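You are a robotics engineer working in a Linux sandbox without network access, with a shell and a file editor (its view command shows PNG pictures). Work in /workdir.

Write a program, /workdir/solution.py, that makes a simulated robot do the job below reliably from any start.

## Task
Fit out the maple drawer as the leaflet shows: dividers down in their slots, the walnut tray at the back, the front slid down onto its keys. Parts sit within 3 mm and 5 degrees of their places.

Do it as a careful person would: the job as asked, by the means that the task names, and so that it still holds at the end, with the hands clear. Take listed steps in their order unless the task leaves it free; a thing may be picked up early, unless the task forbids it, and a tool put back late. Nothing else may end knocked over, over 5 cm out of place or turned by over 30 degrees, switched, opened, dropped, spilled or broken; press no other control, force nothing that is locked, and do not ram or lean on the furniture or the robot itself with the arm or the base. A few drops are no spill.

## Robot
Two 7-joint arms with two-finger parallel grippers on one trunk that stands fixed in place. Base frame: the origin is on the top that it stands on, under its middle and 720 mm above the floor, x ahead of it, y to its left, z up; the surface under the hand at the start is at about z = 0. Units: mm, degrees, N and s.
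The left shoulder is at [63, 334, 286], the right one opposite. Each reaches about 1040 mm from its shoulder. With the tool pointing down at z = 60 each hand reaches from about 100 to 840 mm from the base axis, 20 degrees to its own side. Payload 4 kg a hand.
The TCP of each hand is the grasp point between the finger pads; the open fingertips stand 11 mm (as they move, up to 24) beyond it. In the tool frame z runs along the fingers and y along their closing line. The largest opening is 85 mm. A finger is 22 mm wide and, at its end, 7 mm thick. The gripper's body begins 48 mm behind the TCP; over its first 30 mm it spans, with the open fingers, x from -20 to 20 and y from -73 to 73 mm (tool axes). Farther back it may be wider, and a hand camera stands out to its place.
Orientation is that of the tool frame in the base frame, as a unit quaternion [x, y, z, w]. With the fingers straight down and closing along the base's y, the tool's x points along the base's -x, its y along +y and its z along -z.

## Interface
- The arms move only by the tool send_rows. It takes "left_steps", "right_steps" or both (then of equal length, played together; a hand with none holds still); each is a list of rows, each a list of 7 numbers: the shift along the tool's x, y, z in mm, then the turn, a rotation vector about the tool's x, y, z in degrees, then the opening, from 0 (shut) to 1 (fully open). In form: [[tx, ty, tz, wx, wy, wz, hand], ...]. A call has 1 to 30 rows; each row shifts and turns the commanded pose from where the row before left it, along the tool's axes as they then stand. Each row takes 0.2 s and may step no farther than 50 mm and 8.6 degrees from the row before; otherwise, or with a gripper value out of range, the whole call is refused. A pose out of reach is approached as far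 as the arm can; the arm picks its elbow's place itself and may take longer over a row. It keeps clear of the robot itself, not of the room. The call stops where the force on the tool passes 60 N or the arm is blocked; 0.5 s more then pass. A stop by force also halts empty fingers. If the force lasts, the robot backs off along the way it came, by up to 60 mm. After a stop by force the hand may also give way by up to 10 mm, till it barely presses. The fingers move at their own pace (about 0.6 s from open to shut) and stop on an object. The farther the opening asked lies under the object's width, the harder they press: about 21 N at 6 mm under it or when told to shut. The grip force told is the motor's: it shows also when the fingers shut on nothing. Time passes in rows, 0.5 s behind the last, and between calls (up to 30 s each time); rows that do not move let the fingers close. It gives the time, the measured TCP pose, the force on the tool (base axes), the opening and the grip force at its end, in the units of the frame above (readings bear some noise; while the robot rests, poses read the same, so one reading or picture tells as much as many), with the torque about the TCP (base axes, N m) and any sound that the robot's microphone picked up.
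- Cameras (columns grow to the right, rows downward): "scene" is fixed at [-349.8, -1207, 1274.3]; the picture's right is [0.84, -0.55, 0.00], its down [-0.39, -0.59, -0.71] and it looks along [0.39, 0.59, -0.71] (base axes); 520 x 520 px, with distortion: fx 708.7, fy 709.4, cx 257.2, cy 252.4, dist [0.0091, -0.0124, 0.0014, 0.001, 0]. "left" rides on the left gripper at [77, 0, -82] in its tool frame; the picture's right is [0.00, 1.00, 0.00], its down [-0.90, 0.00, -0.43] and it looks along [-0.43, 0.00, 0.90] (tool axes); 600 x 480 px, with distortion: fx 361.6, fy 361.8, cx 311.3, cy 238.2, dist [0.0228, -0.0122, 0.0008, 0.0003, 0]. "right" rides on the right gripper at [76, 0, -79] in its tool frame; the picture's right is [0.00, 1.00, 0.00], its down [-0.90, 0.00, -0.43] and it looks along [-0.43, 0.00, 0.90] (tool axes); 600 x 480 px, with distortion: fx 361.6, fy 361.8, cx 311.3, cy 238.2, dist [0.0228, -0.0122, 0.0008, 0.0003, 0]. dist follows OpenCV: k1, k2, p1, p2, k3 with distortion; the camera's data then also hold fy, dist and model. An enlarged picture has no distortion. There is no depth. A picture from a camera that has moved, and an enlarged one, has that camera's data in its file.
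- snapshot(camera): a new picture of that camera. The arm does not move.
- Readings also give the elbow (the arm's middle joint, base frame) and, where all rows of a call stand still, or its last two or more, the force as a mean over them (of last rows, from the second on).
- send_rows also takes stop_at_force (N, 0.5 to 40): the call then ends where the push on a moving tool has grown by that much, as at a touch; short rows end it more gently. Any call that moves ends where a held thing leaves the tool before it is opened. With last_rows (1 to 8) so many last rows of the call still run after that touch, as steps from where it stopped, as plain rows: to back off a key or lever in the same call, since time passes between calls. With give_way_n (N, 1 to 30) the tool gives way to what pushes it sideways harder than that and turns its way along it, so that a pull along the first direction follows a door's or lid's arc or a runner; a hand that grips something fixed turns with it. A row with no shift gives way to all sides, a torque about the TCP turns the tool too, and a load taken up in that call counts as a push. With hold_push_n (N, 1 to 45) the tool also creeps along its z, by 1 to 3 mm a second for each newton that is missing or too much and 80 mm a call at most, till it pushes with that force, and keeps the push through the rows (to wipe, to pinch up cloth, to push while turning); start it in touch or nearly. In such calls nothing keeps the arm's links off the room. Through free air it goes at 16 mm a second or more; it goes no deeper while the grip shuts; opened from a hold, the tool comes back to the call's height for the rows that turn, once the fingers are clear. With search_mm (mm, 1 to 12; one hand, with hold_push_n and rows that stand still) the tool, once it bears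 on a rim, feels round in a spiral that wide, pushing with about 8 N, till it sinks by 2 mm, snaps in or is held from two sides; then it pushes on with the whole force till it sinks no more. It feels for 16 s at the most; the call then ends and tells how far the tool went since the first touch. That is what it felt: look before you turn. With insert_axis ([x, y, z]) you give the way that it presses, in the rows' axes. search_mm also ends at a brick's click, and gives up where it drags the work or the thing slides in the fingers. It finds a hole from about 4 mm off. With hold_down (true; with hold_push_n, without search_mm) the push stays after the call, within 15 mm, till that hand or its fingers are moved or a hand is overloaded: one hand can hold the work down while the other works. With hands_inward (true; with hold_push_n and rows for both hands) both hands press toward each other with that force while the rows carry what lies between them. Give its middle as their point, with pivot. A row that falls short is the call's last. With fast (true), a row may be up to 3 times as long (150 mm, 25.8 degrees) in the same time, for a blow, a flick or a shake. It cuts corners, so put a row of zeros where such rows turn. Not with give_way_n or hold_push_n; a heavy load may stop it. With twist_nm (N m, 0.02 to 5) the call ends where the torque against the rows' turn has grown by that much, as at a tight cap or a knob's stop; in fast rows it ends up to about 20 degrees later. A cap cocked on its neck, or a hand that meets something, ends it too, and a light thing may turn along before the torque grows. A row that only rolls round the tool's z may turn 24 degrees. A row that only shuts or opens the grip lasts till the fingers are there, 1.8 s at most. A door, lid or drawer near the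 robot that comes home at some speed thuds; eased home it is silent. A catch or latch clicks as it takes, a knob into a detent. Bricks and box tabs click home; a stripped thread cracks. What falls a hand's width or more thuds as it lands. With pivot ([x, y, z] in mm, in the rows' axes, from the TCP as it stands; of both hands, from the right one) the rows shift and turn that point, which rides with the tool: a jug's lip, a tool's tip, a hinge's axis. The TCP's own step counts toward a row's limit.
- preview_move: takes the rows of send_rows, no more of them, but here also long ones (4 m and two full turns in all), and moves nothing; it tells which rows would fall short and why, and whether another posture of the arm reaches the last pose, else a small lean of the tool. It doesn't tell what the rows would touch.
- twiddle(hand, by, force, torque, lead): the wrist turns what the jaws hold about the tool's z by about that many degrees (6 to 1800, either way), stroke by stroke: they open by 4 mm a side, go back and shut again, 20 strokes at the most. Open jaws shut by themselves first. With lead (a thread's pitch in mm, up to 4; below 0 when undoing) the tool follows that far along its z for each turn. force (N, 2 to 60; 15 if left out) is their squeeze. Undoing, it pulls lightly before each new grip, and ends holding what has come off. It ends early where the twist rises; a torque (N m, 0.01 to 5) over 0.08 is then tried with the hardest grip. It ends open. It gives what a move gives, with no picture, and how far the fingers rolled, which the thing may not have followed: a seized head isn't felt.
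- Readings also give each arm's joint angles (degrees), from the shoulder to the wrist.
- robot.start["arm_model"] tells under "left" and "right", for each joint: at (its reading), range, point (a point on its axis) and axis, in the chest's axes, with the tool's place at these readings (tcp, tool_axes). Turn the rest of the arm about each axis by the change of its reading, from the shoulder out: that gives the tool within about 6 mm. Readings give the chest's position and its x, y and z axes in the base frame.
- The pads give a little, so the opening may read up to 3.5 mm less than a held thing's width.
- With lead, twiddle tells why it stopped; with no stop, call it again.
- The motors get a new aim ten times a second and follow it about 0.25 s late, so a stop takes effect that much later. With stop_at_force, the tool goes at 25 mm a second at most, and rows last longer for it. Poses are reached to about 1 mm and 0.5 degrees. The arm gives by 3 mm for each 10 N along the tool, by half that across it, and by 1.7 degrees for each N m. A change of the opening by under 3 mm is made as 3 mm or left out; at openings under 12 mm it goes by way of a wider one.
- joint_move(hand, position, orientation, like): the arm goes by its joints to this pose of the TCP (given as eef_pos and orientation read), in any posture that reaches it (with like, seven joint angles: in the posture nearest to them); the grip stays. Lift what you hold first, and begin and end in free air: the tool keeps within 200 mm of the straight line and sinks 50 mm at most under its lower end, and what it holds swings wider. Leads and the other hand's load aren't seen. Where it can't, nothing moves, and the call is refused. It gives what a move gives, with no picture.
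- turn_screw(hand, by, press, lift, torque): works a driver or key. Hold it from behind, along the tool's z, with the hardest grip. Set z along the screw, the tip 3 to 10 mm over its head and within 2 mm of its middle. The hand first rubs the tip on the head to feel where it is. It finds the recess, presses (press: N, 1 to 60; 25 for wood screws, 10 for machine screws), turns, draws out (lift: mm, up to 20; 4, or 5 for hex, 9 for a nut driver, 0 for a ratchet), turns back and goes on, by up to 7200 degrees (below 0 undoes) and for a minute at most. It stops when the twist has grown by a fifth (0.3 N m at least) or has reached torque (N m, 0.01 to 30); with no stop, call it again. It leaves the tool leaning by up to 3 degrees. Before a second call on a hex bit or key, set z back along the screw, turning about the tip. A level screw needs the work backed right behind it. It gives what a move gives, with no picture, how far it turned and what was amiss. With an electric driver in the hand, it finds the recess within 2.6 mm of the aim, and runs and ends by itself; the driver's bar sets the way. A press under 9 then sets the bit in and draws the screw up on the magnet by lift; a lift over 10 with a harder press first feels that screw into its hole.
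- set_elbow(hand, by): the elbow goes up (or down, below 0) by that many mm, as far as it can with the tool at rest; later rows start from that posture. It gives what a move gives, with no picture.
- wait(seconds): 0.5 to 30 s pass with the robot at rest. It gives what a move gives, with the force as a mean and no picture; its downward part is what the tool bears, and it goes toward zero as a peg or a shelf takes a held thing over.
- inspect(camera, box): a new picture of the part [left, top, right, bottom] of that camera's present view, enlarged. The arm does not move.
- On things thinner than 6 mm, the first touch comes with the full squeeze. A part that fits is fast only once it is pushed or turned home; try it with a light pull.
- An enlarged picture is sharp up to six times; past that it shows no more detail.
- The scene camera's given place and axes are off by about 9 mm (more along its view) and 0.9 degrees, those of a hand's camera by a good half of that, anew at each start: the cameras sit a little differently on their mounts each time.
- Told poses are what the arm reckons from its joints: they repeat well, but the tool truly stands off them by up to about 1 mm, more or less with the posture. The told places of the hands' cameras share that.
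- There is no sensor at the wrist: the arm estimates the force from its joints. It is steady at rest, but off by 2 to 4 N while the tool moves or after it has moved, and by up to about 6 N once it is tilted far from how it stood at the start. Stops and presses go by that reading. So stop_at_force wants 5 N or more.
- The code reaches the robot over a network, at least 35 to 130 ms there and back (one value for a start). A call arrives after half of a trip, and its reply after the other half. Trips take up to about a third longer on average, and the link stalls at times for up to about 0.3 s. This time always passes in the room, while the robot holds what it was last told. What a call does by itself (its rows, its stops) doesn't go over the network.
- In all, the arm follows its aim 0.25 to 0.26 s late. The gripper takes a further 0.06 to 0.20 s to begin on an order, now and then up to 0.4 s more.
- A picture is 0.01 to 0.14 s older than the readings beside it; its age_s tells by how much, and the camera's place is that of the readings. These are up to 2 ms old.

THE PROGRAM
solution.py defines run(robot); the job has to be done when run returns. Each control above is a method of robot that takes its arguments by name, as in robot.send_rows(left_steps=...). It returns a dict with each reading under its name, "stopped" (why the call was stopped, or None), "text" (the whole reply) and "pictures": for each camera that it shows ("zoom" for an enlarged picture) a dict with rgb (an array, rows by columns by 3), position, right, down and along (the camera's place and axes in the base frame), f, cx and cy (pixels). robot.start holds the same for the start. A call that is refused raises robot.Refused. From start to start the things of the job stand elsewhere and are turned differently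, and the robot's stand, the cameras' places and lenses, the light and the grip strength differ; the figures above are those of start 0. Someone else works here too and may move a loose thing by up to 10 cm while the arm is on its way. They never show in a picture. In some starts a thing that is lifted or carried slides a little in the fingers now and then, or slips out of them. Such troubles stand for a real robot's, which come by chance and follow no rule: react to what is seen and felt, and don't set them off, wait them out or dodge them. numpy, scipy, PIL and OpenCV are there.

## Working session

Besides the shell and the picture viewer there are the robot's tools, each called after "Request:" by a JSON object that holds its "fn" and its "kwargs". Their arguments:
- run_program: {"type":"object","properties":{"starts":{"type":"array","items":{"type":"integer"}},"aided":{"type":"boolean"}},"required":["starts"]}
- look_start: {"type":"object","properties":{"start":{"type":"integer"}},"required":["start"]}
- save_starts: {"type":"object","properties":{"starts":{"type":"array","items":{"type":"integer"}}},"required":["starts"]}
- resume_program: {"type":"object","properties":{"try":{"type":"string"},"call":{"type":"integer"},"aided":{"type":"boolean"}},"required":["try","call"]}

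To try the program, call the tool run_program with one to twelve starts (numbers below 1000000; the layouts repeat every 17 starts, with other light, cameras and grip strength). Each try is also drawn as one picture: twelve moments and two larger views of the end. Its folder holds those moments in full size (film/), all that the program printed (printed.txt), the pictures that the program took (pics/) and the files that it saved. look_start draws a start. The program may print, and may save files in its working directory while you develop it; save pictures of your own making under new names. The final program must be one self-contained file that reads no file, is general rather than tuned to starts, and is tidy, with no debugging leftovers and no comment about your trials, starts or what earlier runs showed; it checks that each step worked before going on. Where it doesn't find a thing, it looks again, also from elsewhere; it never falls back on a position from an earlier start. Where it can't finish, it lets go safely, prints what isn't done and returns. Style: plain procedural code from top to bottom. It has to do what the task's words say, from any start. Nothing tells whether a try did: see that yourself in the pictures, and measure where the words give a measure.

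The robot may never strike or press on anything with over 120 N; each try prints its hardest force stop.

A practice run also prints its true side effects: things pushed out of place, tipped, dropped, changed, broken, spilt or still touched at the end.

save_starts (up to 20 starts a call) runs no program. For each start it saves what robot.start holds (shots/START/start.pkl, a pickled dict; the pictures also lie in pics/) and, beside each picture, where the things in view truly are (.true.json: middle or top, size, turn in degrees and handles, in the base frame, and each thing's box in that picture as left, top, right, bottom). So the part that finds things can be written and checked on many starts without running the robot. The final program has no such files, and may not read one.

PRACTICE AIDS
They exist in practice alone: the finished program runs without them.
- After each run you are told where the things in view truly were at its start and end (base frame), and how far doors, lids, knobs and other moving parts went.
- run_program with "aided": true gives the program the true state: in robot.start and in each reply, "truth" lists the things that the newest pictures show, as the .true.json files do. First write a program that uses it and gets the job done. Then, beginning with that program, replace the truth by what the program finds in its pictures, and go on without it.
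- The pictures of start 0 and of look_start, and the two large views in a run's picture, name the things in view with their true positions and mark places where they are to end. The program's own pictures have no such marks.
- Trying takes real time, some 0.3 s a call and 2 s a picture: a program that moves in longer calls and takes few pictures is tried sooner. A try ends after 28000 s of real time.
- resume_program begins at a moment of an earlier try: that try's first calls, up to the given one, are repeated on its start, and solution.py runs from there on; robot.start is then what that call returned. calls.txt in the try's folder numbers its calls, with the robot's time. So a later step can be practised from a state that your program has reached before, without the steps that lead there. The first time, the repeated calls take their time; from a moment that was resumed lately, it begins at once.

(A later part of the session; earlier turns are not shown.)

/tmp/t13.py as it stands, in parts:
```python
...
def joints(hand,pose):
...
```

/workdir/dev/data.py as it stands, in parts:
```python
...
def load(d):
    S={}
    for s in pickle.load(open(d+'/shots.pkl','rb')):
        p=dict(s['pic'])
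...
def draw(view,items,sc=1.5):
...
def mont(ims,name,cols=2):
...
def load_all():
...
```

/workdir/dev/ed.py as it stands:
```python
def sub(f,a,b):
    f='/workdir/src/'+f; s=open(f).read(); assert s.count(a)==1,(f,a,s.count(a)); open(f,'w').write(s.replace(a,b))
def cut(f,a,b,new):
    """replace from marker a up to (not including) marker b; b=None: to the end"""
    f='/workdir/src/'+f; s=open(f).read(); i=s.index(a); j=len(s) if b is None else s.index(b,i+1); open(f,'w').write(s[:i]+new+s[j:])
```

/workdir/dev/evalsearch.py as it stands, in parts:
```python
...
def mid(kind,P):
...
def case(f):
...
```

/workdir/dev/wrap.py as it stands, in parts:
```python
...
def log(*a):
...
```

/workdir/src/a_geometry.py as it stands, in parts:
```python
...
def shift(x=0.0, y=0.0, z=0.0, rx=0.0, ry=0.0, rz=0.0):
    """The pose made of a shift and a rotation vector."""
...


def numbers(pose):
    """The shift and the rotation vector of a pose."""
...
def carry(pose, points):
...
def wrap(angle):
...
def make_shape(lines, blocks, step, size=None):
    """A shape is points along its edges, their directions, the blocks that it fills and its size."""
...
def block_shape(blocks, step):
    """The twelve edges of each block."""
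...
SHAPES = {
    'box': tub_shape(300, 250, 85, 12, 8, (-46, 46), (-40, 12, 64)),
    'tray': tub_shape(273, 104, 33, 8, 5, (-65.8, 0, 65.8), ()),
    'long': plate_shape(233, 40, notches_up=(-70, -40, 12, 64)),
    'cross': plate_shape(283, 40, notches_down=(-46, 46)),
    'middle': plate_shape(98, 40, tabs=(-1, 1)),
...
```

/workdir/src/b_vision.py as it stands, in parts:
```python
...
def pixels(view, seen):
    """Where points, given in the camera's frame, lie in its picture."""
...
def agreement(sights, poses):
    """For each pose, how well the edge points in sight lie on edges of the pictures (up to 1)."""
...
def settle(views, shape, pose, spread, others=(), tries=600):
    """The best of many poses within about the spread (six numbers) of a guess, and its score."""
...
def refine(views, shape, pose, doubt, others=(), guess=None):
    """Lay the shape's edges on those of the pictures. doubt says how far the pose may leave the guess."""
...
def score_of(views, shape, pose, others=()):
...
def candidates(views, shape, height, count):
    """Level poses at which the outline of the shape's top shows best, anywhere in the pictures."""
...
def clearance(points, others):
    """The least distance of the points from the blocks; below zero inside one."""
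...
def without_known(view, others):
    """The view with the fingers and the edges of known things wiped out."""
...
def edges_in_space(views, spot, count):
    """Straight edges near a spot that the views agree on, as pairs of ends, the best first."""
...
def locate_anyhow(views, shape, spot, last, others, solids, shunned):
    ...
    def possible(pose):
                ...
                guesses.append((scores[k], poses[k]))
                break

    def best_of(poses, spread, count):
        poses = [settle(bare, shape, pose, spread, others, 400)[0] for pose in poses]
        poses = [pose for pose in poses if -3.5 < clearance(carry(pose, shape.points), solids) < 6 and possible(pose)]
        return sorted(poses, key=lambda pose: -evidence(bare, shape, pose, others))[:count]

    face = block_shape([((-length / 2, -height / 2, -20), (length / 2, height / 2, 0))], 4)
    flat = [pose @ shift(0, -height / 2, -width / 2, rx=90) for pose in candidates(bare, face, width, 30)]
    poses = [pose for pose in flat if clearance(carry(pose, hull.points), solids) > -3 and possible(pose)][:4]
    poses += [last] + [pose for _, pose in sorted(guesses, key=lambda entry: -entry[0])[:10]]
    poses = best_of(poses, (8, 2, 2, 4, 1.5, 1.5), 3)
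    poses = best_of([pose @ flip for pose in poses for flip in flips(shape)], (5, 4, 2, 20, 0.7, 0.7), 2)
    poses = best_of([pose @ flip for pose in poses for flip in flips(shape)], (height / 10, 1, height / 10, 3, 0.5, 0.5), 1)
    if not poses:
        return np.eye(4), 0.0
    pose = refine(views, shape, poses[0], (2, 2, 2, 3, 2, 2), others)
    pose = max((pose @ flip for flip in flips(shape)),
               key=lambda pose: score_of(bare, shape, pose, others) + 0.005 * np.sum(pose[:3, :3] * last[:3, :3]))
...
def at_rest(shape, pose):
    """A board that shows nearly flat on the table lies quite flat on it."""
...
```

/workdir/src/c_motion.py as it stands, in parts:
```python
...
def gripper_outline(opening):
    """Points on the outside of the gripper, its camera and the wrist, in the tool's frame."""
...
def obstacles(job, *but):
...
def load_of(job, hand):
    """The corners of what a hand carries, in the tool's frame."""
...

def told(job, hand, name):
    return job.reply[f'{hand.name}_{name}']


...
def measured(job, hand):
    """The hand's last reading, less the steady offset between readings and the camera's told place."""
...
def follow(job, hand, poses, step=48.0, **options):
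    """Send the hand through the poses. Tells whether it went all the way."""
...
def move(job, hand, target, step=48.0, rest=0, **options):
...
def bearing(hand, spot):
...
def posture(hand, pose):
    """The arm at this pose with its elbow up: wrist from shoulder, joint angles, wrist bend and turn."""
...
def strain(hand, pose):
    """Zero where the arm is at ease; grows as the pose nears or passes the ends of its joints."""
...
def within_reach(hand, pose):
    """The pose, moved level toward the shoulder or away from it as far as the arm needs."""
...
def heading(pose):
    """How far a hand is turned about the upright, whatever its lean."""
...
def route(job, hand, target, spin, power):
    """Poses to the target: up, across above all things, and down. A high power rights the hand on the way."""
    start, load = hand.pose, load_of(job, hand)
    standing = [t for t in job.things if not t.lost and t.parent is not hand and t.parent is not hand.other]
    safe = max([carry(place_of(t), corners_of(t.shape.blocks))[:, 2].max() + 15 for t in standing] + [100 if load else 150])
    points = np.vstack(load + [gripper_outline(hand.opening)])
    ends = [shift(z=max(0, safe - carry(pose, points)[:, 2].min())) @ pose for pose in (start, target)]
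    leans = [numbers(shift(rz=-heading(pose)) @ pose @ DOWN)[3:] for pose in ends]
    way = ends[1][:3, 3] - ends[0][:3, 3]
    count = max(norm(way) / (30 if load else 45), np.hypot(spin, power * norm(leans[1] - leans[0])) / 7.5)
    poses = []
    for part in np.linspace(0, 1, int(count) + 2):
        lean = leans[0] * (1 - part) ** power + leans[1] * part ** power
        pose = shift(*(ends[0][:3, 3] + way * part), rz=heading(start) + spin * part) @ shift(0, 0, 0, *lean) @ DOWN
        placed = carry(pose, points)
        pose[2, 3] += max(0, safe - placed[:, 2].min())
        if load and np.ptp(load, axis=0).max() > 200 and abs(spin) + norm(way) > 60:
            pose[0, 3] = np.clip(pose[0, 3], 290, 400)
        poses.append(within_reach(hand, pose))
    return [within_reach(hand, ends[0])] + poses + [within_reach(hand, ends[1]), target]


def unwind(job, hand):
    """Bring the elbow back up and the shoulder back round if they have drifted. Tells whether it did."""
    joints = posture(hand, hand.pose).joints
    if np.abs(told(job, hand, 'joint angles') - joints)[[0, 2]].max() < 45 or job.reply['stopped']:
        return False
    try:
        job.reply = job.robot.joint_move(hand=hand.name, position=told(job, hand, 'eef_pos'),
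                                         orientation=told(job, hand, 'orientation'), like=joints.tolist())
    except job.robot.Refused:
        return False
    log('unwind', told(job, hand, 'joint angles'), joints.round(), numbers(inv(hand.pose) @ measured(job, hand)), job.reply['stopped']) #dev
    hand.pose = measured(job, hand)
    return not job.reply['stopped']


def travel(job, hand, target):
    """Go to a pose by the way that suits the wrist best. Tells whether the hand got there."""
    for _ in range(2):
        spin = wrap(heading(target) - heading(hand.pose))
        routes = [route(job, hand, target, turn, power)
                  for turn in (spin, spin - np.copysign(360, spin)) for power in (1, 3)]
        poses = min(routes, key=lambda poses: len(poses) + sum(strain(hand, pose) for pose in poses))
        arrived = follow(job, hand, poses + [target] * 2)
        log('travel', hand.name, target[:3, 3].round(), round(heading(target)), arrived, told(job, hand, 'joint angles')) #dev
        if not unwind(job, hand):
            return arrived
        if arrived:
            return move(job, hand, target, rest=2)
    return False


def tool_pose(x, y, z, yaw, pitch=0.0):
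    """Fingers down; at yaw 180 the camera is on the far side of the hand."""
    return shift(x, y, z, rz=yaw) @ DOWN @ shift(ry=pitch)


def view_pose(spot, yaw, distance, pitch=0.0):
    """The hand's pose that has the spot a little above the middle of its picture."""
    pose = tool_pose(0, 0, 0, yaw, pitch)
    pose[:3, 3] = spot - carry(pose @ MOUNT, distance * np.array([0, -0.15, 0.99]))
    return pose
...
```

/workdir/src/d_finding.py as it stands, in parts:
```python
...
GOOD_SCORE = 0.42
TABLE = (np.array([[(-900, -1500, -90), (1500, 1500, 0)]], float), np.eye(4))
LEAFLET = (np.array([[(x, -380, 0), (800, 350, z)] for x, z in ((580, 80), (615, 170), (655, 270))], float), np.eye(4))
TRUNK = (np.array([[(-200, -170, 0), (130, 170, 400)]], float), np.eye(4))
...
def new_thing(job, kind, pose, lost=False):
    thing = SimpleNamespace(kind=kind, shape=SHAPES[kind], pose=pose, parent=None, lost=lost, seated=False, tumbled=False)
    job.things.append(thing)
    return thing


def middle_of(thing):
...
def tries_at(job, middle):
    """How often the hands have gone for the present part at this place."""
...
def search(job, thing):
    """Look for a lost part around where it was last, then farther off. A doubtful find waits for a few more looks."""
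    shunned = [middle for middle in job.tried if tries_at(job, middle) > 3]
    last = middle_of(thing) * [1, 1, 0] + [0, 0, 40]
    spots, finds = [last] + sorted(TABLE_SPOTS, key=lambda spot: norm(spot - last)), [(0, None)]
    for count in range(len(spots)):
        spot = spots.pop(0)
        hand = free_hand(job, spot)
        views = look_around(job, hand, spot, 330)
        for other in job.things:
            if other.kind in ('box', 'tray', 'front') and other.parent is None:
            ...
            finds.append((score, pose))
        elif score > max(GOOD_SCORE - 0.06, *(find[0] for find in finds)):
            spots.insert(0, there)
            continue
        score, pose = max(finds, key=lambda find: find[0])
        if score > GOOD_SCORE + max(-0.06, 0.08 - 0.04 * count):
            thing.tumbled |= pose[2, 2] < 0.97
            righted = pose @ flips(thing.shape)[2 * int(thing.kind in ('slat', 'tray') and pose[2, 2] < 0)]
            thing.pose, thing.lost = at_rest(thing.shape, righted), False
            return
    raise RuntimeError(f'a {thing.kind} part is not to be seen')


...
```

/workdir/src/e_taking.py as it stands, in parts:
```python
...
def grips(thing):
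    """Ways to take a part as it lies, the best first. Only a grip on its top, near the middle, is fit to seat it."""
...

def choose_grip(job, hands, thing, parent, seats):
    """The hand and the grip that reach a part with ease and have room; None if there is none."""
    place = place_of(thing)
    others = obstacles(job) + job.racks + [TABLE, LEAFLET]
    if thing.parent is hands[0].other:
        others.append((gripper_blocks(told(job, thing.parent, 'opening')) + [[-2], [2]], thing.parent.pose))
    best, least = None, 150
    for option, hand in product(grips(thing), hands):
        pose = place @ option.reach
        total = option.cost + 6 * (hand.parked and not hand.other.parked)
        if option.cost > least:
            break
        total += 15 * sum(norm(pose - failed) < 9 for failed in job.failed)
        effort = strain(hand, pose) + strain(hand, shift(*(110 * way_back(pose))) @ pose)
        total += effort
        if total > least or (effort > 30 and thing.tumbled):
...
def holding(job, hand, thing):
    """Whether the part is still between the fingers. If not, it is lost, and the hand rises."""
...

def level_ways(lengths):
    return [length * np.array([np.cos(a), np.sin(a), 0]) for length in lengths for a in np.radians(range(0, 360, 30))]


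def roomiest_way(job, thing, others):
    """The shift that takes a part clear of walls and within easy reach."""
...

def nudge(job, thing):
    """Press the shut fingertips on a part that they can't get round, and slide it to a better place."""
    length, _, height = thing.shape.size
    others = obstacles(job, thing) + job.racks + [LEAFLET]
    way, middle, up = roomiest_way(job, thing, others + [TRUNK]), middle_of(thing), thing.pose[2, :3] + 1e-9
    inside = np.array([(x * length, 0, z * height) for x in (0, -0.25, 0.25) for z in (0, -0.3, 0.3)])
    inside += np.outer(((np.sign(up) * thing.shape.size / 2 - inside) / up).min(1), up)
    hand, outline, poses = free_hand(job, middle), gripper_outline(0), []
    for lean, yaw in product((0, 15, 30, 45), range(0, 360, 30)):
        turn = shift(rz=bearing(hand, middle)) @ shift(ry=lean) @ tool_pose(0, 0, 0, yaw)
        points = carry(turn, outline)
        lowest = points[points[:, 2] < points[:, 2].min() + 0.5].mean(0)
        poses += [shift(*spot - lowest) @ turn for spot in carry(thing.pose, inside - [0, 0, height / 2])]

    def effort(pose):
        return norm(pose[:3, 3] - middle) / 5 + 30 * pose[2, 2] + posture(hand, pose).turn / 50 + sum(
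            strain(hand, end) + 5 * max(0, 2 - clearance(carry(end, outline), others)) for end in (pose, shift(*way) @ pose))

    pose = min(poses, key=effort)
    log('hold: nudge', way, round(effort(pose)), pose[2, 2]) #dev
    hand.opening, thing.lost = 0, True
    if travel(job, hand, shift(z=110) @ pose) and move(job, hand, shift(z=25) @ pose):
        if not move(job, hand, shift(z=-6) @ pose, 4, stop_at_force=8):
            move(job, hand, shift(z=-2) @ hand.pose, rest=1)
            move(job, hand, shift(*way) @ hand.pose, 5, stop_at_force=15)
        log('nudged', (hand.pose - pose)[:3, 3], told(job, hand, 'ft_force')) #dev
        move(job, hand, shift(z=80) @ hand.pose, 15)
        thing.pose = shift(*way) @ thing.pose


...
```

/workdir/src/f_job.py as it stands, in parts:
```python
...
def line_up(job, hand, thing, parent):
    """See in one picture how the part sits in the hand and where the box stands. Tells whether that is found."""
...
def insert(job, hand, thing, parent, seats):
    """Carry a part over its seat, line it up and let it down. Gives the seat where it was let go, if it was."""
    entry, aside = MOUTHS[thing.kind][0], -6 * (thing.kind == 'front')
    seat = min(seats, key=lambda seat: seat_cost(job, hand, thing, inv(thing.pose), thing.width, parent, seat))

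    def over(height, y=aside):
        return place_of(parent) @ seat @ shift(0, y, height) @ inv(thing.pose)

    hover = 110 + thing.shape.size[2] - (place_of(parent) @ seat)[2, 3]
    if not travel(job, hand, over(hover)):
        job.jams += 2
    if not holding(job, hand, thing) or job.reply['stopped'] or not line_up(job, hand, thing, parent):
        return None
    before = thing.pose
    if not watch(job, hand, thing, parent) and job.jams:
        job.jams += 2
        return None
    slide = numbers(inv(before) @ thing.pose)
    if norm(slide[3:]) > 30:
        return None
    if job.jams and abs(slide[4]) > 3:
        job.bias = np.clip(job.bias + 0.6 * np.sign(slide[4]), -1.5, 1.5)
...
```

```bash
cd /workdir; cp -r src /tmp/src_v4; python3 - <<'E'
exec(open('dev/ed.py').read())
sub('b_vision.py',"""    face = block_shape([((-length / 2, -height / 2, -20), (length / 2, height / 2, 0))], 4)
    flat = [pose @ shift(0, -height / 2, -width / 2, rx=90) for pose in candidates(bare, face, width, 30)]
    poses = [pose for pose in flat if clearance(carry(pose, hull.points), solids) > -3 and possible(pose)][:4]
""","""    if shape is SHAPES['tray']:
        flat = candidates(bare, shape, height, 30)
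    else:
        face = block_shape([((-length / 2, -height / 2, -20), (length / 2, height / 2, 0))], 4)
        flat = [pose @ shift(0, -height / 2, -width / 2, rx=90) for pose in candidates(bare, face, width, 30)]
    poses = [pose for pose in flat if clearance(carry(pose, hull.points), solids) > -3 and possible(pose)][:4]
""")
cut('c_motion.py','def unwind(','def tool_pose(','''def unwind(job, hand):
    """Bring the elbow back up and the shoulder back round if they have drifted. Tells whether it set about it."""
    drift = told(job, hand, 'joint angles') - posture(hand, hand.pose).joints
    if np.abs(drift[[0, 2]]).max() < 45 or job.reply['stopped']:
        return False
    # A move by the joints may swing and sink, so it is made high above all things.
    rise = 245 - carry(hand.pose, outline_of(job, hand))[:, 2].min()
    if rise <= 0 or move(job, hand, within_reach(hand, shift(z=rise) @ hand.pose), rest=1):
        try:
            job.reply = job.robot.joint_move(hand=hand.name, position=told(job, hand, 'eef_pos'),
                                             orientation=told(job, hand, 'orientation'),
                                             like=posture(hand, hand.pose).joints.tolist())
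        except job.robot.Refused:
            return True
        log('unwind', round(rise), told(job, hand, 'joint angles'), numbers(inv(hand.pose) @ measured(job, hand)), job.reply['stopped']) #dev
        hand.pose = measured(job, hand)
    return not job.reply['stopped']


def toil(job, hand, poses):
    """What a route costs the arm. The wrist's last joint can't turn on past its end."""
    turns = np.unwrap([told(job, hand, 'joint angles')[6]] + [posture(hand, pose).joints[6] for pose in poses], period=360)
    return len(poses) + sum(strain(hand, pose) for pose in poses) + 2 * max(0, np.abs(turns[len(turns) // 2:]).max() - 175)


def travel(job, hand, target):
    """Go to a pose by the way that suits the wrist best. Tells whether the hand got there."""
    for _ in range(2):
        spin = wrap(heading(target) - heading(hand.pose))
        routes = [route(job, hand, target, turn, power)
                  for turn in (spin, spin - np.copysign(360, spin)) for power in (1, 3)]
        arrived = follow(job, hand, min(routes, key=lambda poses: toil(job, hand, poses)) + [target] * 2)
        log('travel', hand.name, target[:3, 3].round(), round(heading(target)), arrived, told(job, hand, 'joint angles')) #dev
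        if not unwind(job, hand):
            return arrived and not job.reply['stopped']
        if arrived:
            return move(job, hand, target, rest=2)
    return False


''')
sub('c_motion.py','''def told(job, hand, name):''','''def outline_of(job, hand):
    return np.vstack(load_of(job, hand) + [gripper_outline(hand.opening)])


def told(job, hand, name):''')
sub('c_motion.py','''    points = np.vstack(load + [gripper_outline(hand.opening)])
''','''    points = outline_of(job, hand)
''')
sub('f_job.py','''    if not travel(job, hand, over(hover)):
        job.jams += 2
    if not holding(job, hand, thing) or job.reply['stopped'] or not line_up(job, hand, thing, parent):
        return None
''','''    arrived = travel(job, hand, over(hover))
    job.jams += 2 * (not arrived)
    if not (holding(job, hand, thing) and arrived and line_up(job, hand, thing, parent)):
        return None
''')
cut('e_taking.py','def level_ways(','    length, _, height = thing.shape.size\n    others = obstacles(job, thing) + job.racks + [LEAFLET]\n    way','''def level_ways(lengths, step=30):
    return [length * np.array([np.cos(a), np.sin(a), 0]) for length in lengths for a in np.radians(range(0, 360, step))]


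def better_way(job, thing, parent, seats):
    """The shift that takes a part clear of walls, to where a hand can take it."""
    place, points, middle = thing.pose, carry(thing.pose, thing.shape.points[::2]), middle_of(thing)
    walls = [(block[None], pose) for blocks, pose in obstacles(job, thing) + job.racks + [LEAFLET, TRUNK]
             for block in blocks if block[1, 2] + pose[2, 3] > points[:, 2].min() + 3]

    def cost(way):
        rooms = [clearance(points + share * way, walls) for share in np.linspace(1, 0, 1 + int(norm(way) / 12), False)]
        reach = min(strain(hand, tool_pose(*middle + way, bearing(hand, middle + way) + 180)) for hand in job.hands)
        again = sum(norm(shift(*middle + way) - failed) < 15 for failed in job.failed)
        return reach + norm(way) / 20 + 30 * again - min(50, rooms[0]) - 20 * min(0, min(rooms) + 2)

    def has_grip(way):
        thing.pose = shift(*way) @ place
        return choose_grip(job, job.hands, thing, parent, seats) is not None

    ways = sorted(level_ways((15, 30, 50, 80, 120), 15), key=cost)
    way = next((way for way in ways[:20] if cost(way) < cost(ways[0]) + 80 and has_grip(way)), ways[0])
    thing.pose = place
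    job.failed.append(shift(*middle + way))
    return way


def nudge(job, thing, way):
    """Press the shut fingertips on a part that they can't get round, and slide it. It lags a little behind them."""
''')
sub('e_taking.py','''    way, middle, up = roomiest_way(job, thing, others + [TRUNK]), middle_of(thing), thing.pose[2, :3] + 1e-9
''','''    stroke, middle, up = 1.3 * way, middle_of(thing), thing.pose[2, :3] + 1e-9
''')
sub('e_taking.py','''        return norm(pose[:3, 3] - middle) / 5 + 30 * pose[2, 2] + posture(hand, pose).turn / 50 + sum(
            strain(hand, end) + 5 * max(0, 2 - clearance(carry(end, outline), others)) for end in (pose, shift(*way) @ pose))
''','''        path = [shift(*share * stroke) @ pose for share in (0, 0.33, 0.67, 1)]
        crowding = sum(max(0, 2 - clearance(carry(step, outline), others)) for step in path)
        return (norm(pose[:3, 3] - middle + 0.15 * stroke) / 5 + 30 * pose[2, 2] + posture(hand, pose).turn / 50
                + strain(hand, path[0]) + strain(hand, path[-1]) + 4 * crowding)
''')
sub('e_taking.py','''move(job, hand, shift(*way) @ hand.pose, 5, stop_at_force=15)''','''move(job, hand, shift(*stroke) @ hand.pose, 5, stop_at_force=15)''')
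sub('f_job.py','''                nudge(job, thing)
''','''                nudge(job, thing, better_way(job, thing, parent, seats))
''')
sub('d_finding.py','''if tries_at(job, middle) > 3]''','''if tries_at(job, middle) > 3 + 5 * thing.plain]''')
sub('d_finding.py','''            thing.pose, thing.lost = at_rest(thing.shape, righted), False
''','''            thing.pose, thing.lost, thing.plain = at_rest(thing.shape, righted), False, score > GOOD_SCORE + 0.13
''')
sub('d_finding.py','''    thing = SimpleNamespace(kind=kind, shape=SHAPES[kind], pose=pose, parent=None, lost=lost, seated=False, tumbled=False)
''','''    """A thing is tumbled once it was found lying over, and plain if the last search showed it beyond doubt."""
    thing = SimpleNamespace(kind=kind, shape=SHAPES[kind], pose=pose, parent=None,
                            lost=lost, seated=False, tumbled=False, plain=False)
''')
E
cat > /tmp/t42.py <<'E'
exec(open('/workdir/dev/data.py').read()); load_all()
job=pickle.load(open('/tmp/job2.pkl','rb')); P=pickle.load(open('/tmp/pose2.pkl','rb'))
th=job.things[3]; th.lost=False; th.tumbled=True; th.pose=at_rest(th.shape,P); job.failed=[]
for h in job.hands: h.pose=tool_pose(350,h.side*570,290,0)
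travel=lambda *a:False
park=lambda *a:None
seats=[shift(92.3, -40, -37)]
P0=th.pose
for d in ((0,0,0),(-55,0,0),(-95,0,0)):
    th.pose=shift(*d)@P0; th.lost=False; job.failed=[]
    t=time.time(); way=better_way(job,th,job.box,seats); print(middle_of(th),way,time.time()-t); nudge(job,th,way); print(time.time()-t)
E
python3 /tmp/t42.py; OMP_NUM_THREADS=1 python3 dev/evalsearch.py '022*'
```

```text
[ 331.08 -358.95    3.  ] [-80.   0.   0.] 233.36184072494507
hold: nudge [-80.   0.   0.] -23 -0.97
239.9561197757721
grip side right UNFIT 46/49 w 40.0 [  32.   -0.   20.   -5.  125. -125.] room 3.0 turn 25
[ 276.08 -358.95    3.  ] [  -0. -120.    0.] 99.9635603427887
hold: nudge [  -0. -120.    0.] -6 -0.97
106.74078249931335
grip side right UNFIT 51/90 w 40.0 [  32.   -0.   20.  -16.  119. -119.] room 1.1 turn 2
[ 236.08 -358.95    3.  ] [ -7.5  -12.99   0.  ] 84.23765659332275
hold: nudge [ -7.5  -12.99   0.  ] -22 -0.97
90.82338213920593
022_start1_07 front true [281.0, 173.0, 39.0] 90 off 60 found [  0. -12. -52.] 0 score 0.00 WRONG 9s
022_start5_00 long true [356.0, 137.0, 21.0] 90 off 164 found [357. 140.  12.] 66 score 0.44 WRONG 8s
15 of 17 scores [0.47 0.5  0.59 0.65]
```

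```bash
cd /workdir; cat > /tmp/t43.py <<'E'
exec(open('/workdir/dev/data.py').read()); load_all()
job=pickle.load(open('/tmp/job2.pkl','rb')); P=pickle.load(open('/tmp/pose2.pkl','rb'))
th=job.things[3]; th.lost=False; th.tumbled=True; th.pose=at_rest(th.shape,P); job.failed=[]
for h in job.hands: h.pose=tool_pose(350,h.side*570,290,0)
seats=[shift(92.3, -40, -37)]
thing=th
t=time.time(); G=grips(th); print(len(G),time.time()-t)
place, points, middle = thing.pose, carry(thing.pose, thing.shape.points[::2]), middle_of(thing)
walls = [(block[None], pose) for blocks, pose in obstacles(job, thing) + job.racks + [LEAFLET, TRUNK]
         for block in blocks if block[1, 2] + pose[2, 3] > points[:, 2].min() + 3]
for way in np.array([(80,0,0),(120,0,0),(160,0,0),(-80,0,0),(-120,0,0)]):
    rooms = [clearance(points + share * way, walls) for share in np.linspace(1, 0, 1 + int(norm(way) / 12), False)]
    reach = min(strain(hand, tool_pose(*middle + way, bearing(hand, middle + way) + 180)) for hand in job.hands)
    thing.pose=shift(*way)@place; t=time.time()
    print(way,np.round(rooms,1),reach,choose_grip(job,job.hands,th,job.box,seats) is not None,time.time()-t)
E
python3 /tmp/t43.py; nproc
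```

```text
2508 0.06310248374938965
[80  0  0] [-0.3 -0.3 -0.3 -0.3 -0.3 -0.2 -0. ] 0 False 11.683841466903687
[120   0   0] [-0.3 -0.3 -0.3 -0.3 -0.3 -0.3 -0.2 -0.3 -0.3 -0.2 -0.2] 0 False 11.55834174156189
grip side right UNFIT 50/50 w 40.0 [ -24.   -0.   20.   -5. -125.  125.] room 3.0 turn 13
[160   0   0] [-0.3 -0.3 -0.3 -0.3 -0.3 -0.3 -0.3 -0.3 -0.3 -0.3 -0.3 -0.3 -0.2 -0. ] 0 True 3.8971168994903564
[-80   0   0] [ 3.2  3.1  2.9  2.8  2.6  2.4 -0.2] 0.44826514896419667 False 10.85587191581726
[-120    0    0] [ 3.8  3.7  3.5  3.4  3.2  3.   2.9  2.7  2.6  2.4 -0.2] 48.500029315770774 False 9.29701852798462
2
```

```bash
cd /workdir; python3 - <<'E'
exec(open('dev/ed.py').read())
sub('e_taking.py','def choose_grip(job, hands, thing, parent, seats):','def choose_grip(job, hands, thing, parent, seats, every=1):')
sub('e_taking.py','for option, hand in product(grips(thing), hands):','for option, hand in product(grips(thing)[::every], hands):')
sub('e_taking.py','return choose_grip(job, job.hands, thing, parent, seats) is not None','return choose_grip(job, job.hands, thing, parent, seats, 11) is not None')
sub('e_taking.py','level_ways((15, 30, 50, 80, 120), 15)','level_ways((15, 30, 50, 80, 120, 165), 15)')
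sub('e_taking.py','for way in ways[:20] if cost(way) < cost(ways[0]) + 80 and has_grip(way)','for way in ways[:30] if cost(way) < cost(ways[0]) + 60 and has_grip(way)')
E
sed -i 's/((0,0,0),(-55,0,0),(-95,0,0))/((0,0,0),(-55,0,0),(-95,0,0),(110,0,0))/' /tmp/t42.py; python3 /tmp/t42.py; python3 - <<'E'
exec(open('/workdir/dev/evalsearch.py').read().split('if __name__')[0])
s=case('/tmp/S/022_start1_07.pkl'); print(s.truth, s.spot)
mont([draw(v,[],1) for v in s.views],'/tmp/m.png')
E
```

```text
grip side right UNFIT 46/47 w 40.0 [-32.  -0.  20.  90.   4.   4.] room 3.0 turn 149
[ 331.08 -358.95    3.  ] [ -42.71 -159.38    0.  ] 2.1278159618377686
hold: nudge [ -42.71 -159.38    0.  ] -12 -0.97
8.593432188034058
grip side right UNFIT 46/47 w 40.0 [-32.  -0.  20.  90.   4.   4.] room 3.0 turn 147
[ 276.08 -358.95    3.  ] [  -0. -165.    0.] 2.1524782180786133
hold: nudge [  -0. -165.    0.] -9 -0.97
8.78963017463684
grip side right UNFIT 46/47 w 40.0 [-32.  -0.  20.  90.   4.   4.] room 3.0 turn 148
[ 236.08 -358.95    3.  ] [  42.71 -159.38    0.  ] 2.0869383811950684
hold: nudge [  42.71 -159.38    0.  ] -13 -0.97
8.160672187805176
grip side right UNFIT 46/48 w 40.0 [  24.   -2.   20.    0.  127. -127.] room 2.5 turn 25
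[ 441.08 -358.95    3.  ] [ 116.67 -116.67    0.  ] 1.7859880924224854
hold: nudge [ 116.67 -116.67    0.  ] -21 -1.0
7.940849304199219
[{'name': 'sage drawer front', 'centre': [281.0, 173.0, 39.0], 'size': [310.0, 40.0, 105.0], 'yaw': -175.0, 'tilt': 90, 'foot_top_z': [15.0, 64.0]}] [291.3  113.89  40.  ]
```

View /tmp/m.png

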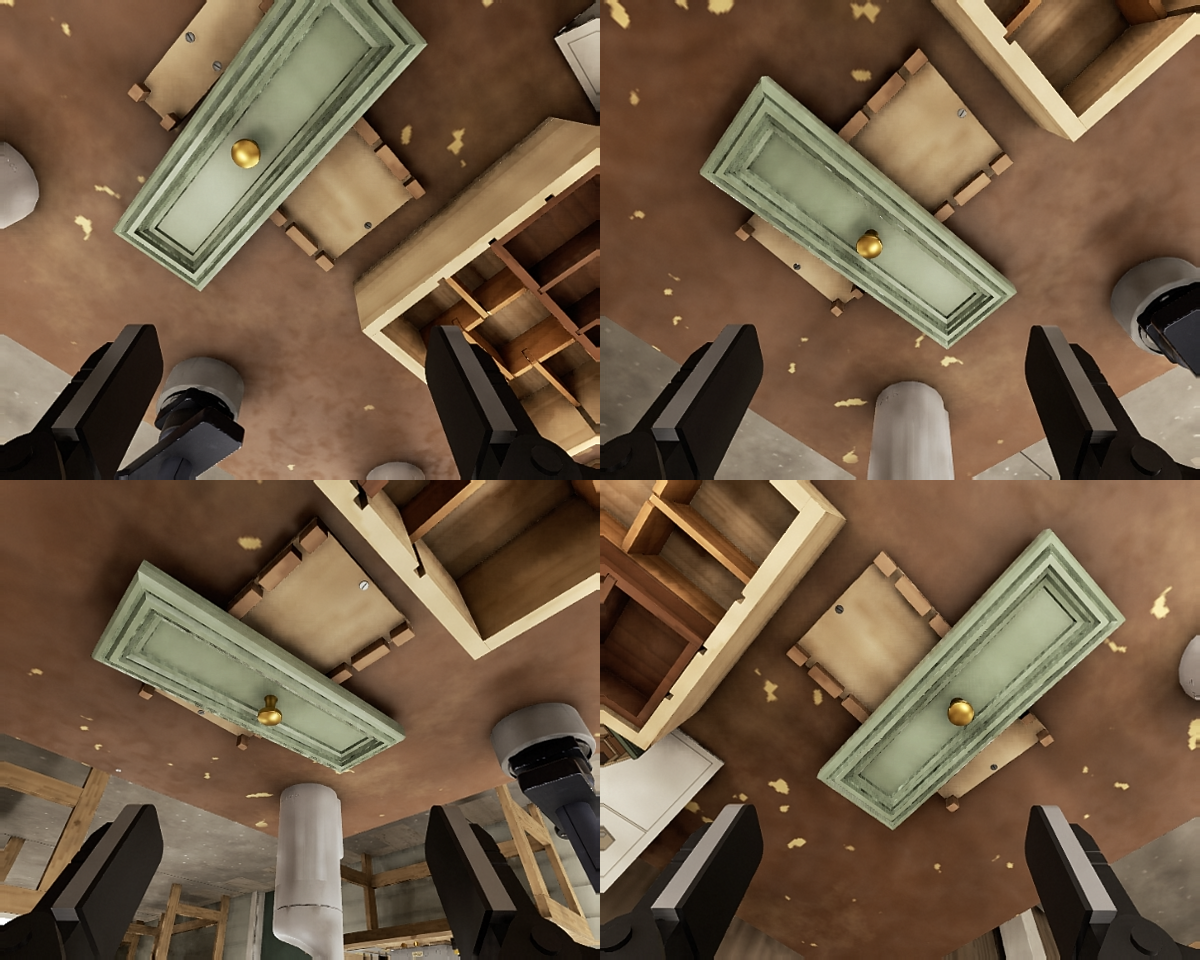

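```bash
cd /workdir; python3 - <<'E'
exec(open('dev/ed.py').read())
sub('e_taking.py','''    place, points, middle = thing.pose, carry(thing.pose, thing.shape.points[::2]), middle_of(thing)
''','''    place, middle = thing.pose, middle_of(thing)
    points = carry(place, thing.shape.points[::2] * [1, 1 - 6 / thing.shape.size[1], 1])
''')
sub('e_taking.py','> points[:, 2].min() + 3]','> points[:, 2].min() + 1]')
sub('e_taking.py','- 20 * min(0, min(rooms) + 2)','- 60 * min(0, min(rooms) + 1)')
E
python3 /tmp/t42.py; grep -n "SEARCH front\|LIES" runs/022_start1/log.txt | tail -12; cat > /tmp/t44.py <<'E'
exec(open('/workdir/dev/evalsearch.py').read().split('if __name__')[0])
s=case('/tmp/S/022_start1_07.pkl'); o=obstacles(s.job)+s.job.racks; sh=SHAPES['front']
bare=[without_known(v,o) for v in s.views]
best=[]
for yaw in (5,-175):
  for tilt in (90,-90):
    P=shift(281,173,27,rz=yaw)@shift(rx=tilt)@shift(z=52.5)
    P,sc=settle(bare,sh,P,(5,6,5,8,3,3),o,3000); P=refine(s.views,sh,P,(2,2,2,3,2,2),o)
    print(yaw,tilt,sc,score_of(bare,sh,P,o),score_of(s.views,sh,P,o),mid('front',P),P[2,:3],clearance(carry(P,sh.points),o+[TABLE]))
    best.append((sc,P))
P=max(best,key=lambda e:e[0])[1]
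mont([draw(v,[(sh,P,o)],1.3) for v in s.views],'/tmp/m.png')
for a,b in edges_in_space(bare,s.spot,40)[:14]: print(a.round(),b.round(), (inv(P)@np.r_[a,1])[:3].round(), (inv(P)@np.r_[b,1])[:3].round())
E
python3 /tmp/t44.py
```

```text
grip side right UNFIT 60/60 w 40.0 [  -0.   -0.   20.    0.  127. -127.] room 4.0 turn 11
[ 331.08 -358.95    3.  ] [165.   0.   0.] 7.590418815612793
hold: nudge [165.   0.   0.] -10 -1.0
14.51419472694397
[ 276.08 -358.95    3.  ] [-30.   0.   0.] 18.02202868461609
hold: nudge [-30.   0.   0.] -23 -0.97
24.08571195602417
[ 236.08 -358.95    3.  ] [15.  0.  0.] 17.53100061416626
hold: nudge [15.  0.  0.] -23 -0.97
23.411378383636475
grip side right UNFIT 46/48 w 40.0 [  24.   -2.   20.    0.  127. -127.] room 2.5 turn 11
[ 441.08 -358.95    3.  ] [80.  0.  0.] 1.8222911357879639
hold: nudge [80.  0.  0.] -22 -1.0
7.727025032043457
357:[433] LIES [434.0, -216.0, 67.0] -179.0 tilt 0 found [ 419. -254.   73.] tilt 93 WRONG
369:[451] LIES [437.0, -250.0, 72.0] -153.0 tilt 94 found [ 437. -249.   71.] tilt 87 OK
380:[465] LIES [435.0, -216.0, 67.0] -179.0 tilt 0 found [ 423. -250.   72.] tilt 83 WRONG
395:[487] LIES [428.0, -85.0, 67.0] -176.0 tilt 0 found [ 439. -259.   83.] tilt 90 WRONG
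452:[558] SEARCH front 0.0 [0. 0. 0. 0. 0. 0.]
453:[558] LIES [281.0, 173.0, 39.0] -175.0 tilt 90 found [  0. -12. -52.] tilt 0 WRONG
459:[566] SEARCH front 0.42 [ 284.98  121.25   29.12   -2.82  120.01 -127.83]
460:[566] LIES [281.0, 173.0, 39.0] -175.0 tilt 90 found [280. 174.  38.] tilt 86 OK
466:[575] SEARCH front 0.42 [ 283.77  121.06   30.56   -2.73  114.23 -132.65]
467:[575] LIES [281.0, 173.0, 39.0] -175.0 tilt 90 found [279. 175.  35.] tilt 81 WRONG
472:[583] SEARCH front 0.4 [ 278.1   226.03   10.59    7.19 -126.53 -124.73]
473:[583] LIES [281.0, 173.0, 39.0] -175.0 tilt 90 found [283. 174.  -1.] tilt 91 WRONG
5 90 0.4847903539670394 0.4845535451715643 0.5167831247503107 [280.93 173.71  15.25] [ 0.03  1.   -0.  ] -4.731222856031394
5 -90 0.45784823980357836 0.4583940300409662 0.4986602010968252 [280.3  173.59  39.42] [ 0.03 -1.    0.  ] -1.5130356769798254
-175 90 0.49820541769771254 0.48748452197546244 0.5216378222936872 [280.91 173.7   15.26] [-0.03  1.    0.  ] -4.7490640349816715
-175 -90 0.45773086967049065 0.4594410711259984 0.49952415921794835 [280.3  173.6   39.42] [-0.03 -1.   -0.  ] -1.4930937199207577
[431. 141.  44.] [137. 116.  36.] [-147.   12.  -98.] [147.  13. -98.]
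[122. 106.  20.] [441. 133.  28.] [ 163.   -2. -107.] [-157.   -4. -107.]
[424. 148.  18.] [125. 123.   6.] [-140.  -13.  -90.] [160. -16. -90.]
[131. 107.  24.] [442. 133.  32.] [ 154.    1. -106.] [-158.    0. -106.]
[268. 225.  36.] [124. 210.  36.] [ 8.  9. -1.] [152.  13.  -3.]
[105. 120.  10.] [437. 148.  20.] [180. -12. -91.] [-153.  -12.  -91.]
[203. 117.  12.] [440. 136.  22.] [  82.  -13. -103.] [-156.  -10. -104.]
[297. 226.  38.] [125. 211.  34.] [-21.  10.  -1.] [151.  11.  -2.]
[147. 129.  38.] [141. 195.  38.] [137.  15. -86.] [137.  15. -19.]
[395. 159.  16.] [143. 137.   6.] [-112.  -15.  -77.] [141. -17. -77.]
[122. 211.  32.] [131. 109.  32.] [154.   9.  -2.] [ 154.    9. -105.]
[131. 125.  22.] [378. 144.  32.] [153.  -1. -89.] [-95.   2. -90.]
[150. 197.  38.] [271. 207.  42.] [127.  15. -18.] [  7.  15. -18.]
[418. 151.  46.] [288. 139.  44.] [-136.   15.  -87.] [ -5.  17. -88.]
```

View /tmp/m.png

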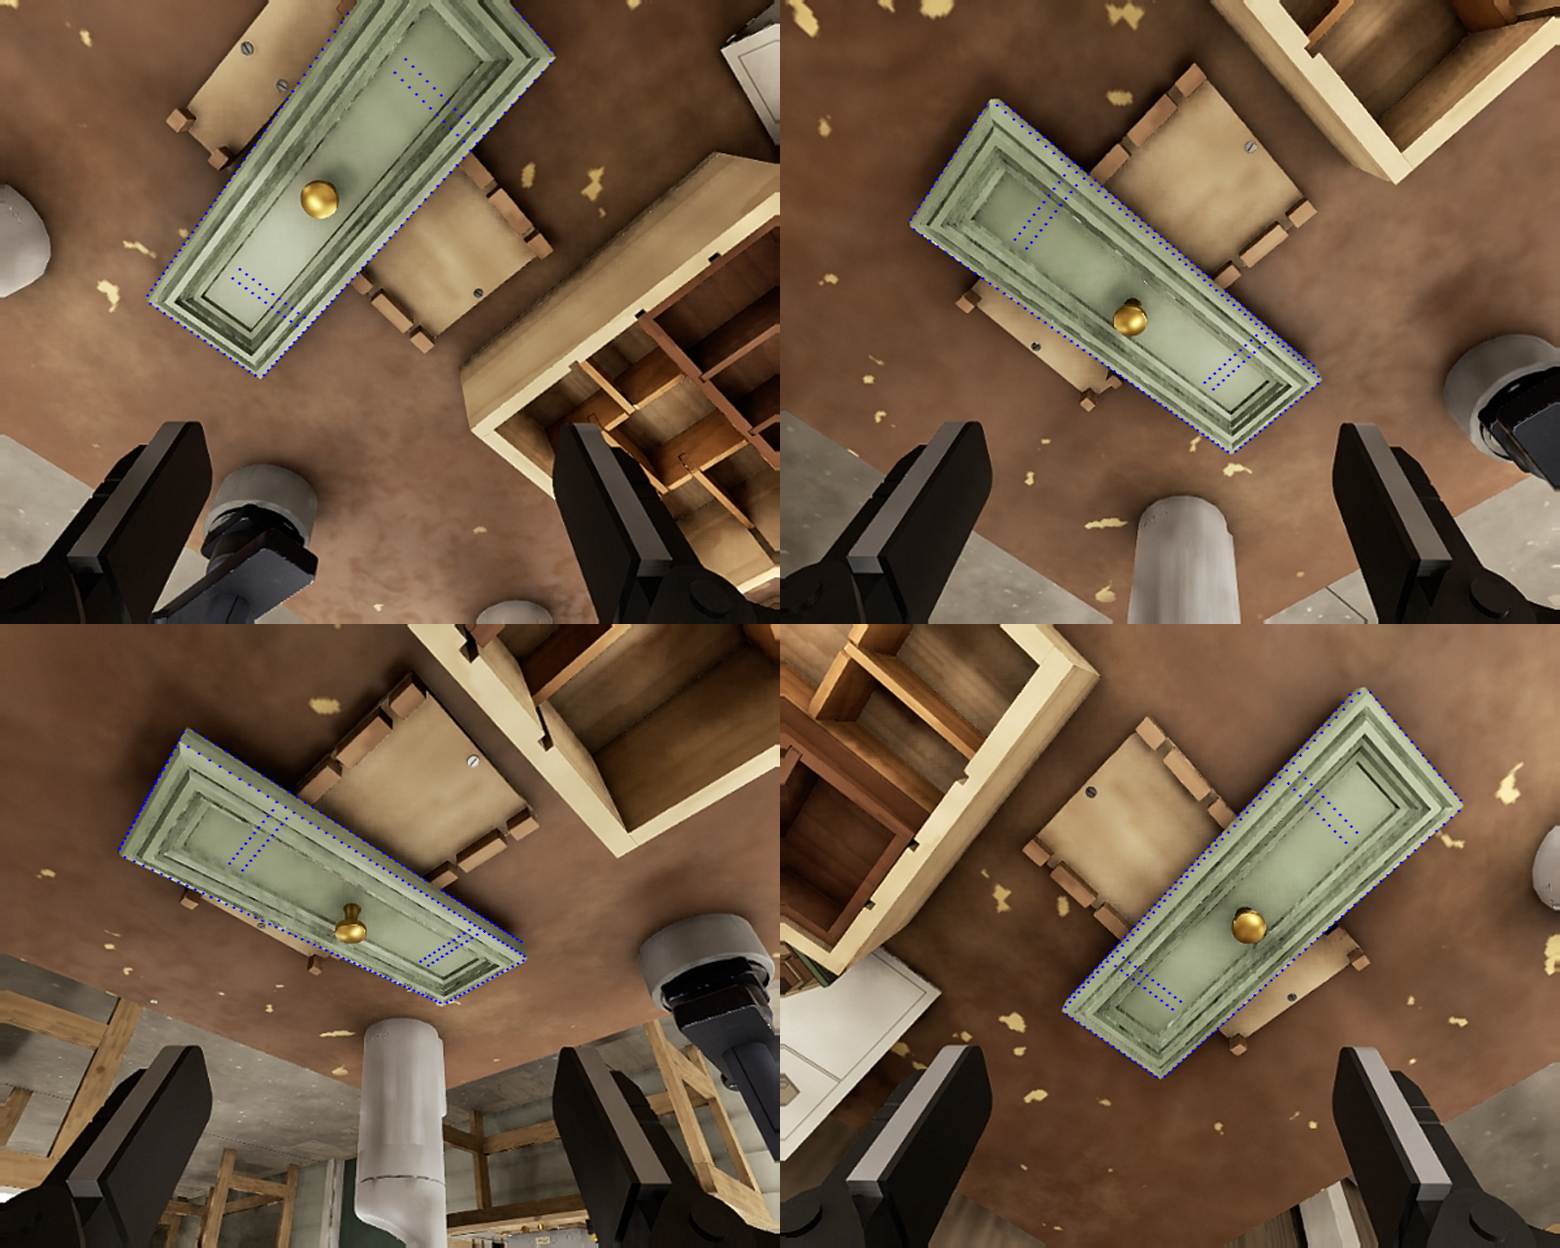

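```bash
cd /workdir; cat > /tmp/t45.py <<'E'
exec(open('/workdir/dev/evalsearch.py').read().split('if __name__')[0])
s=case('/tmp/S/022_start1_07.pkl'); o=obstacles(s.job)+s.job.racks; sh=SHAPES['front']
bare=[without_known(v,o) for v in s.views]
P=shift(281,173,27,rz=5)@shift(rx=-90)@shift(z=52.5)
P,sc=settle(bare,sh,P,(5,6,5,8,3,3),o,3000); P=refine(s.views,sh,P,(2,2,2,3,2,2),o)
ims=[]
for v in (s.views[1],s.views[2]):
    im=draw(v,[(sh,P,o)],4); c=(pixels(v,carry(inv(v.eye)@P,[[0,0,-52]]))[0]*4).astype(int)
    im=np.pad(im,((600,600),(800,800),(0,0))); ims.append(im[c[1]+600-550:c[1]+600+550,c[0]+800-700:c[0]+800+700])
mont(ims,'/tmp/m.png',1)
# per-line agreement map over (inset, y)
np.set_printoptions(linewidth=250)
ys=np.arange(-17,-3,1.0); print('     ',ys)
for inset in np.arange(0,28,1.0):
    row=[]
    for y in ys:
        lines=[((inset-150,y,z),(150-inset,y,z)) for z in(-inset,inset-105)]+[((x,y,-3-inset),(x,y,inset-102)) for x in(inset-155,155-inset)]
        m=make_shape(lines,sh.blocks,4); row.append(agreement([(v,m.points,m.ways) for v in s.views],P[None])[0])
    print(f'{inset:4.0f} ',' '.join(f'{int(r*100):4d}' for r in row))
E
python3 /tmp/t45.py
```

```text
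      [-17. -16. -15. -14. -13. -12. -11. -10.  -9.  -8.  -7.  -6.  -5.  -4.]
   0    11   12   14   16   18   24   35   50   60   63   60   54   44   38
   1    19   20   22   24   28   36   46   51   52   50   44   37   34   36
   2    28   26   27   31   37   42   42   37   30   23   23   28   34   36
   3    25   26   28   34   40   42   37   28   21   21   24   30   31   28
   4    27   31   34   35   34   29   22   20   22   24   26   25   23   23
   5    34   37   38   33   23   16   17   22   25   27   27   25   25   30
   6    41   41   41   41   38   37   36   33   32   30   28   27   31   36
   7    40   45   47   52   58   58   51   43   37   32   30   31   33   33
   8    41   42   44   45   45   43   41   40   37   36   39   42   40   33
   9    44   43   40   35   26   21   28   38   45   49   51   50   46   41
  10    39   37   35   33   35   42   45   48   49   48   44   38   34   36
  11    36   30   26   28   37   45   47   45   44   44   40   35   33   37
  12    32   31   33   40   44   43   42   42   40   40   44   49   51   47
  13    40   48   55   57   52   43   37   35   36   36   36   41   43   39
  14    41   44   46   41   33   30   31   33   33   33   32   28   24   25
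  15    28   23   15   10   16   25   31   33   32   32   31   28   25   29
  16    25   16    9   12   21   28   30   30   30   31   32   36   43   44
  17    31   32   37   41   41   38   35   33   33   34   37   42   43   40
  18    47   55   63   63   56   45   38   37   37   34   33   28   24   25
  19    46   52   52   50   44   40   40   41   37   34   30   26   26   28
  20    35   35   32   30   35   43   45   40   37   38   41   40   37   32
  21    35   32   29   29   29   27   24   26   32   35   35   34   32   31
  22    29   27   26   26   23   19   24   32   33   29   26   27   32   37
  23    33   32   30   30   33   38   41   37   30   23   20   22   26   30
  24    27   29   35   37   38   38   33   23   18   21   26   28   26   24
  25    23   27   29   32   34   31   28   29   33   38   42   41   36   31
  26    35   33   29   28   27   28   31   38   45   47   43   36   32   31
  27    31   27   27   26   25   25   28   30   29   27   23   21   27   35
```

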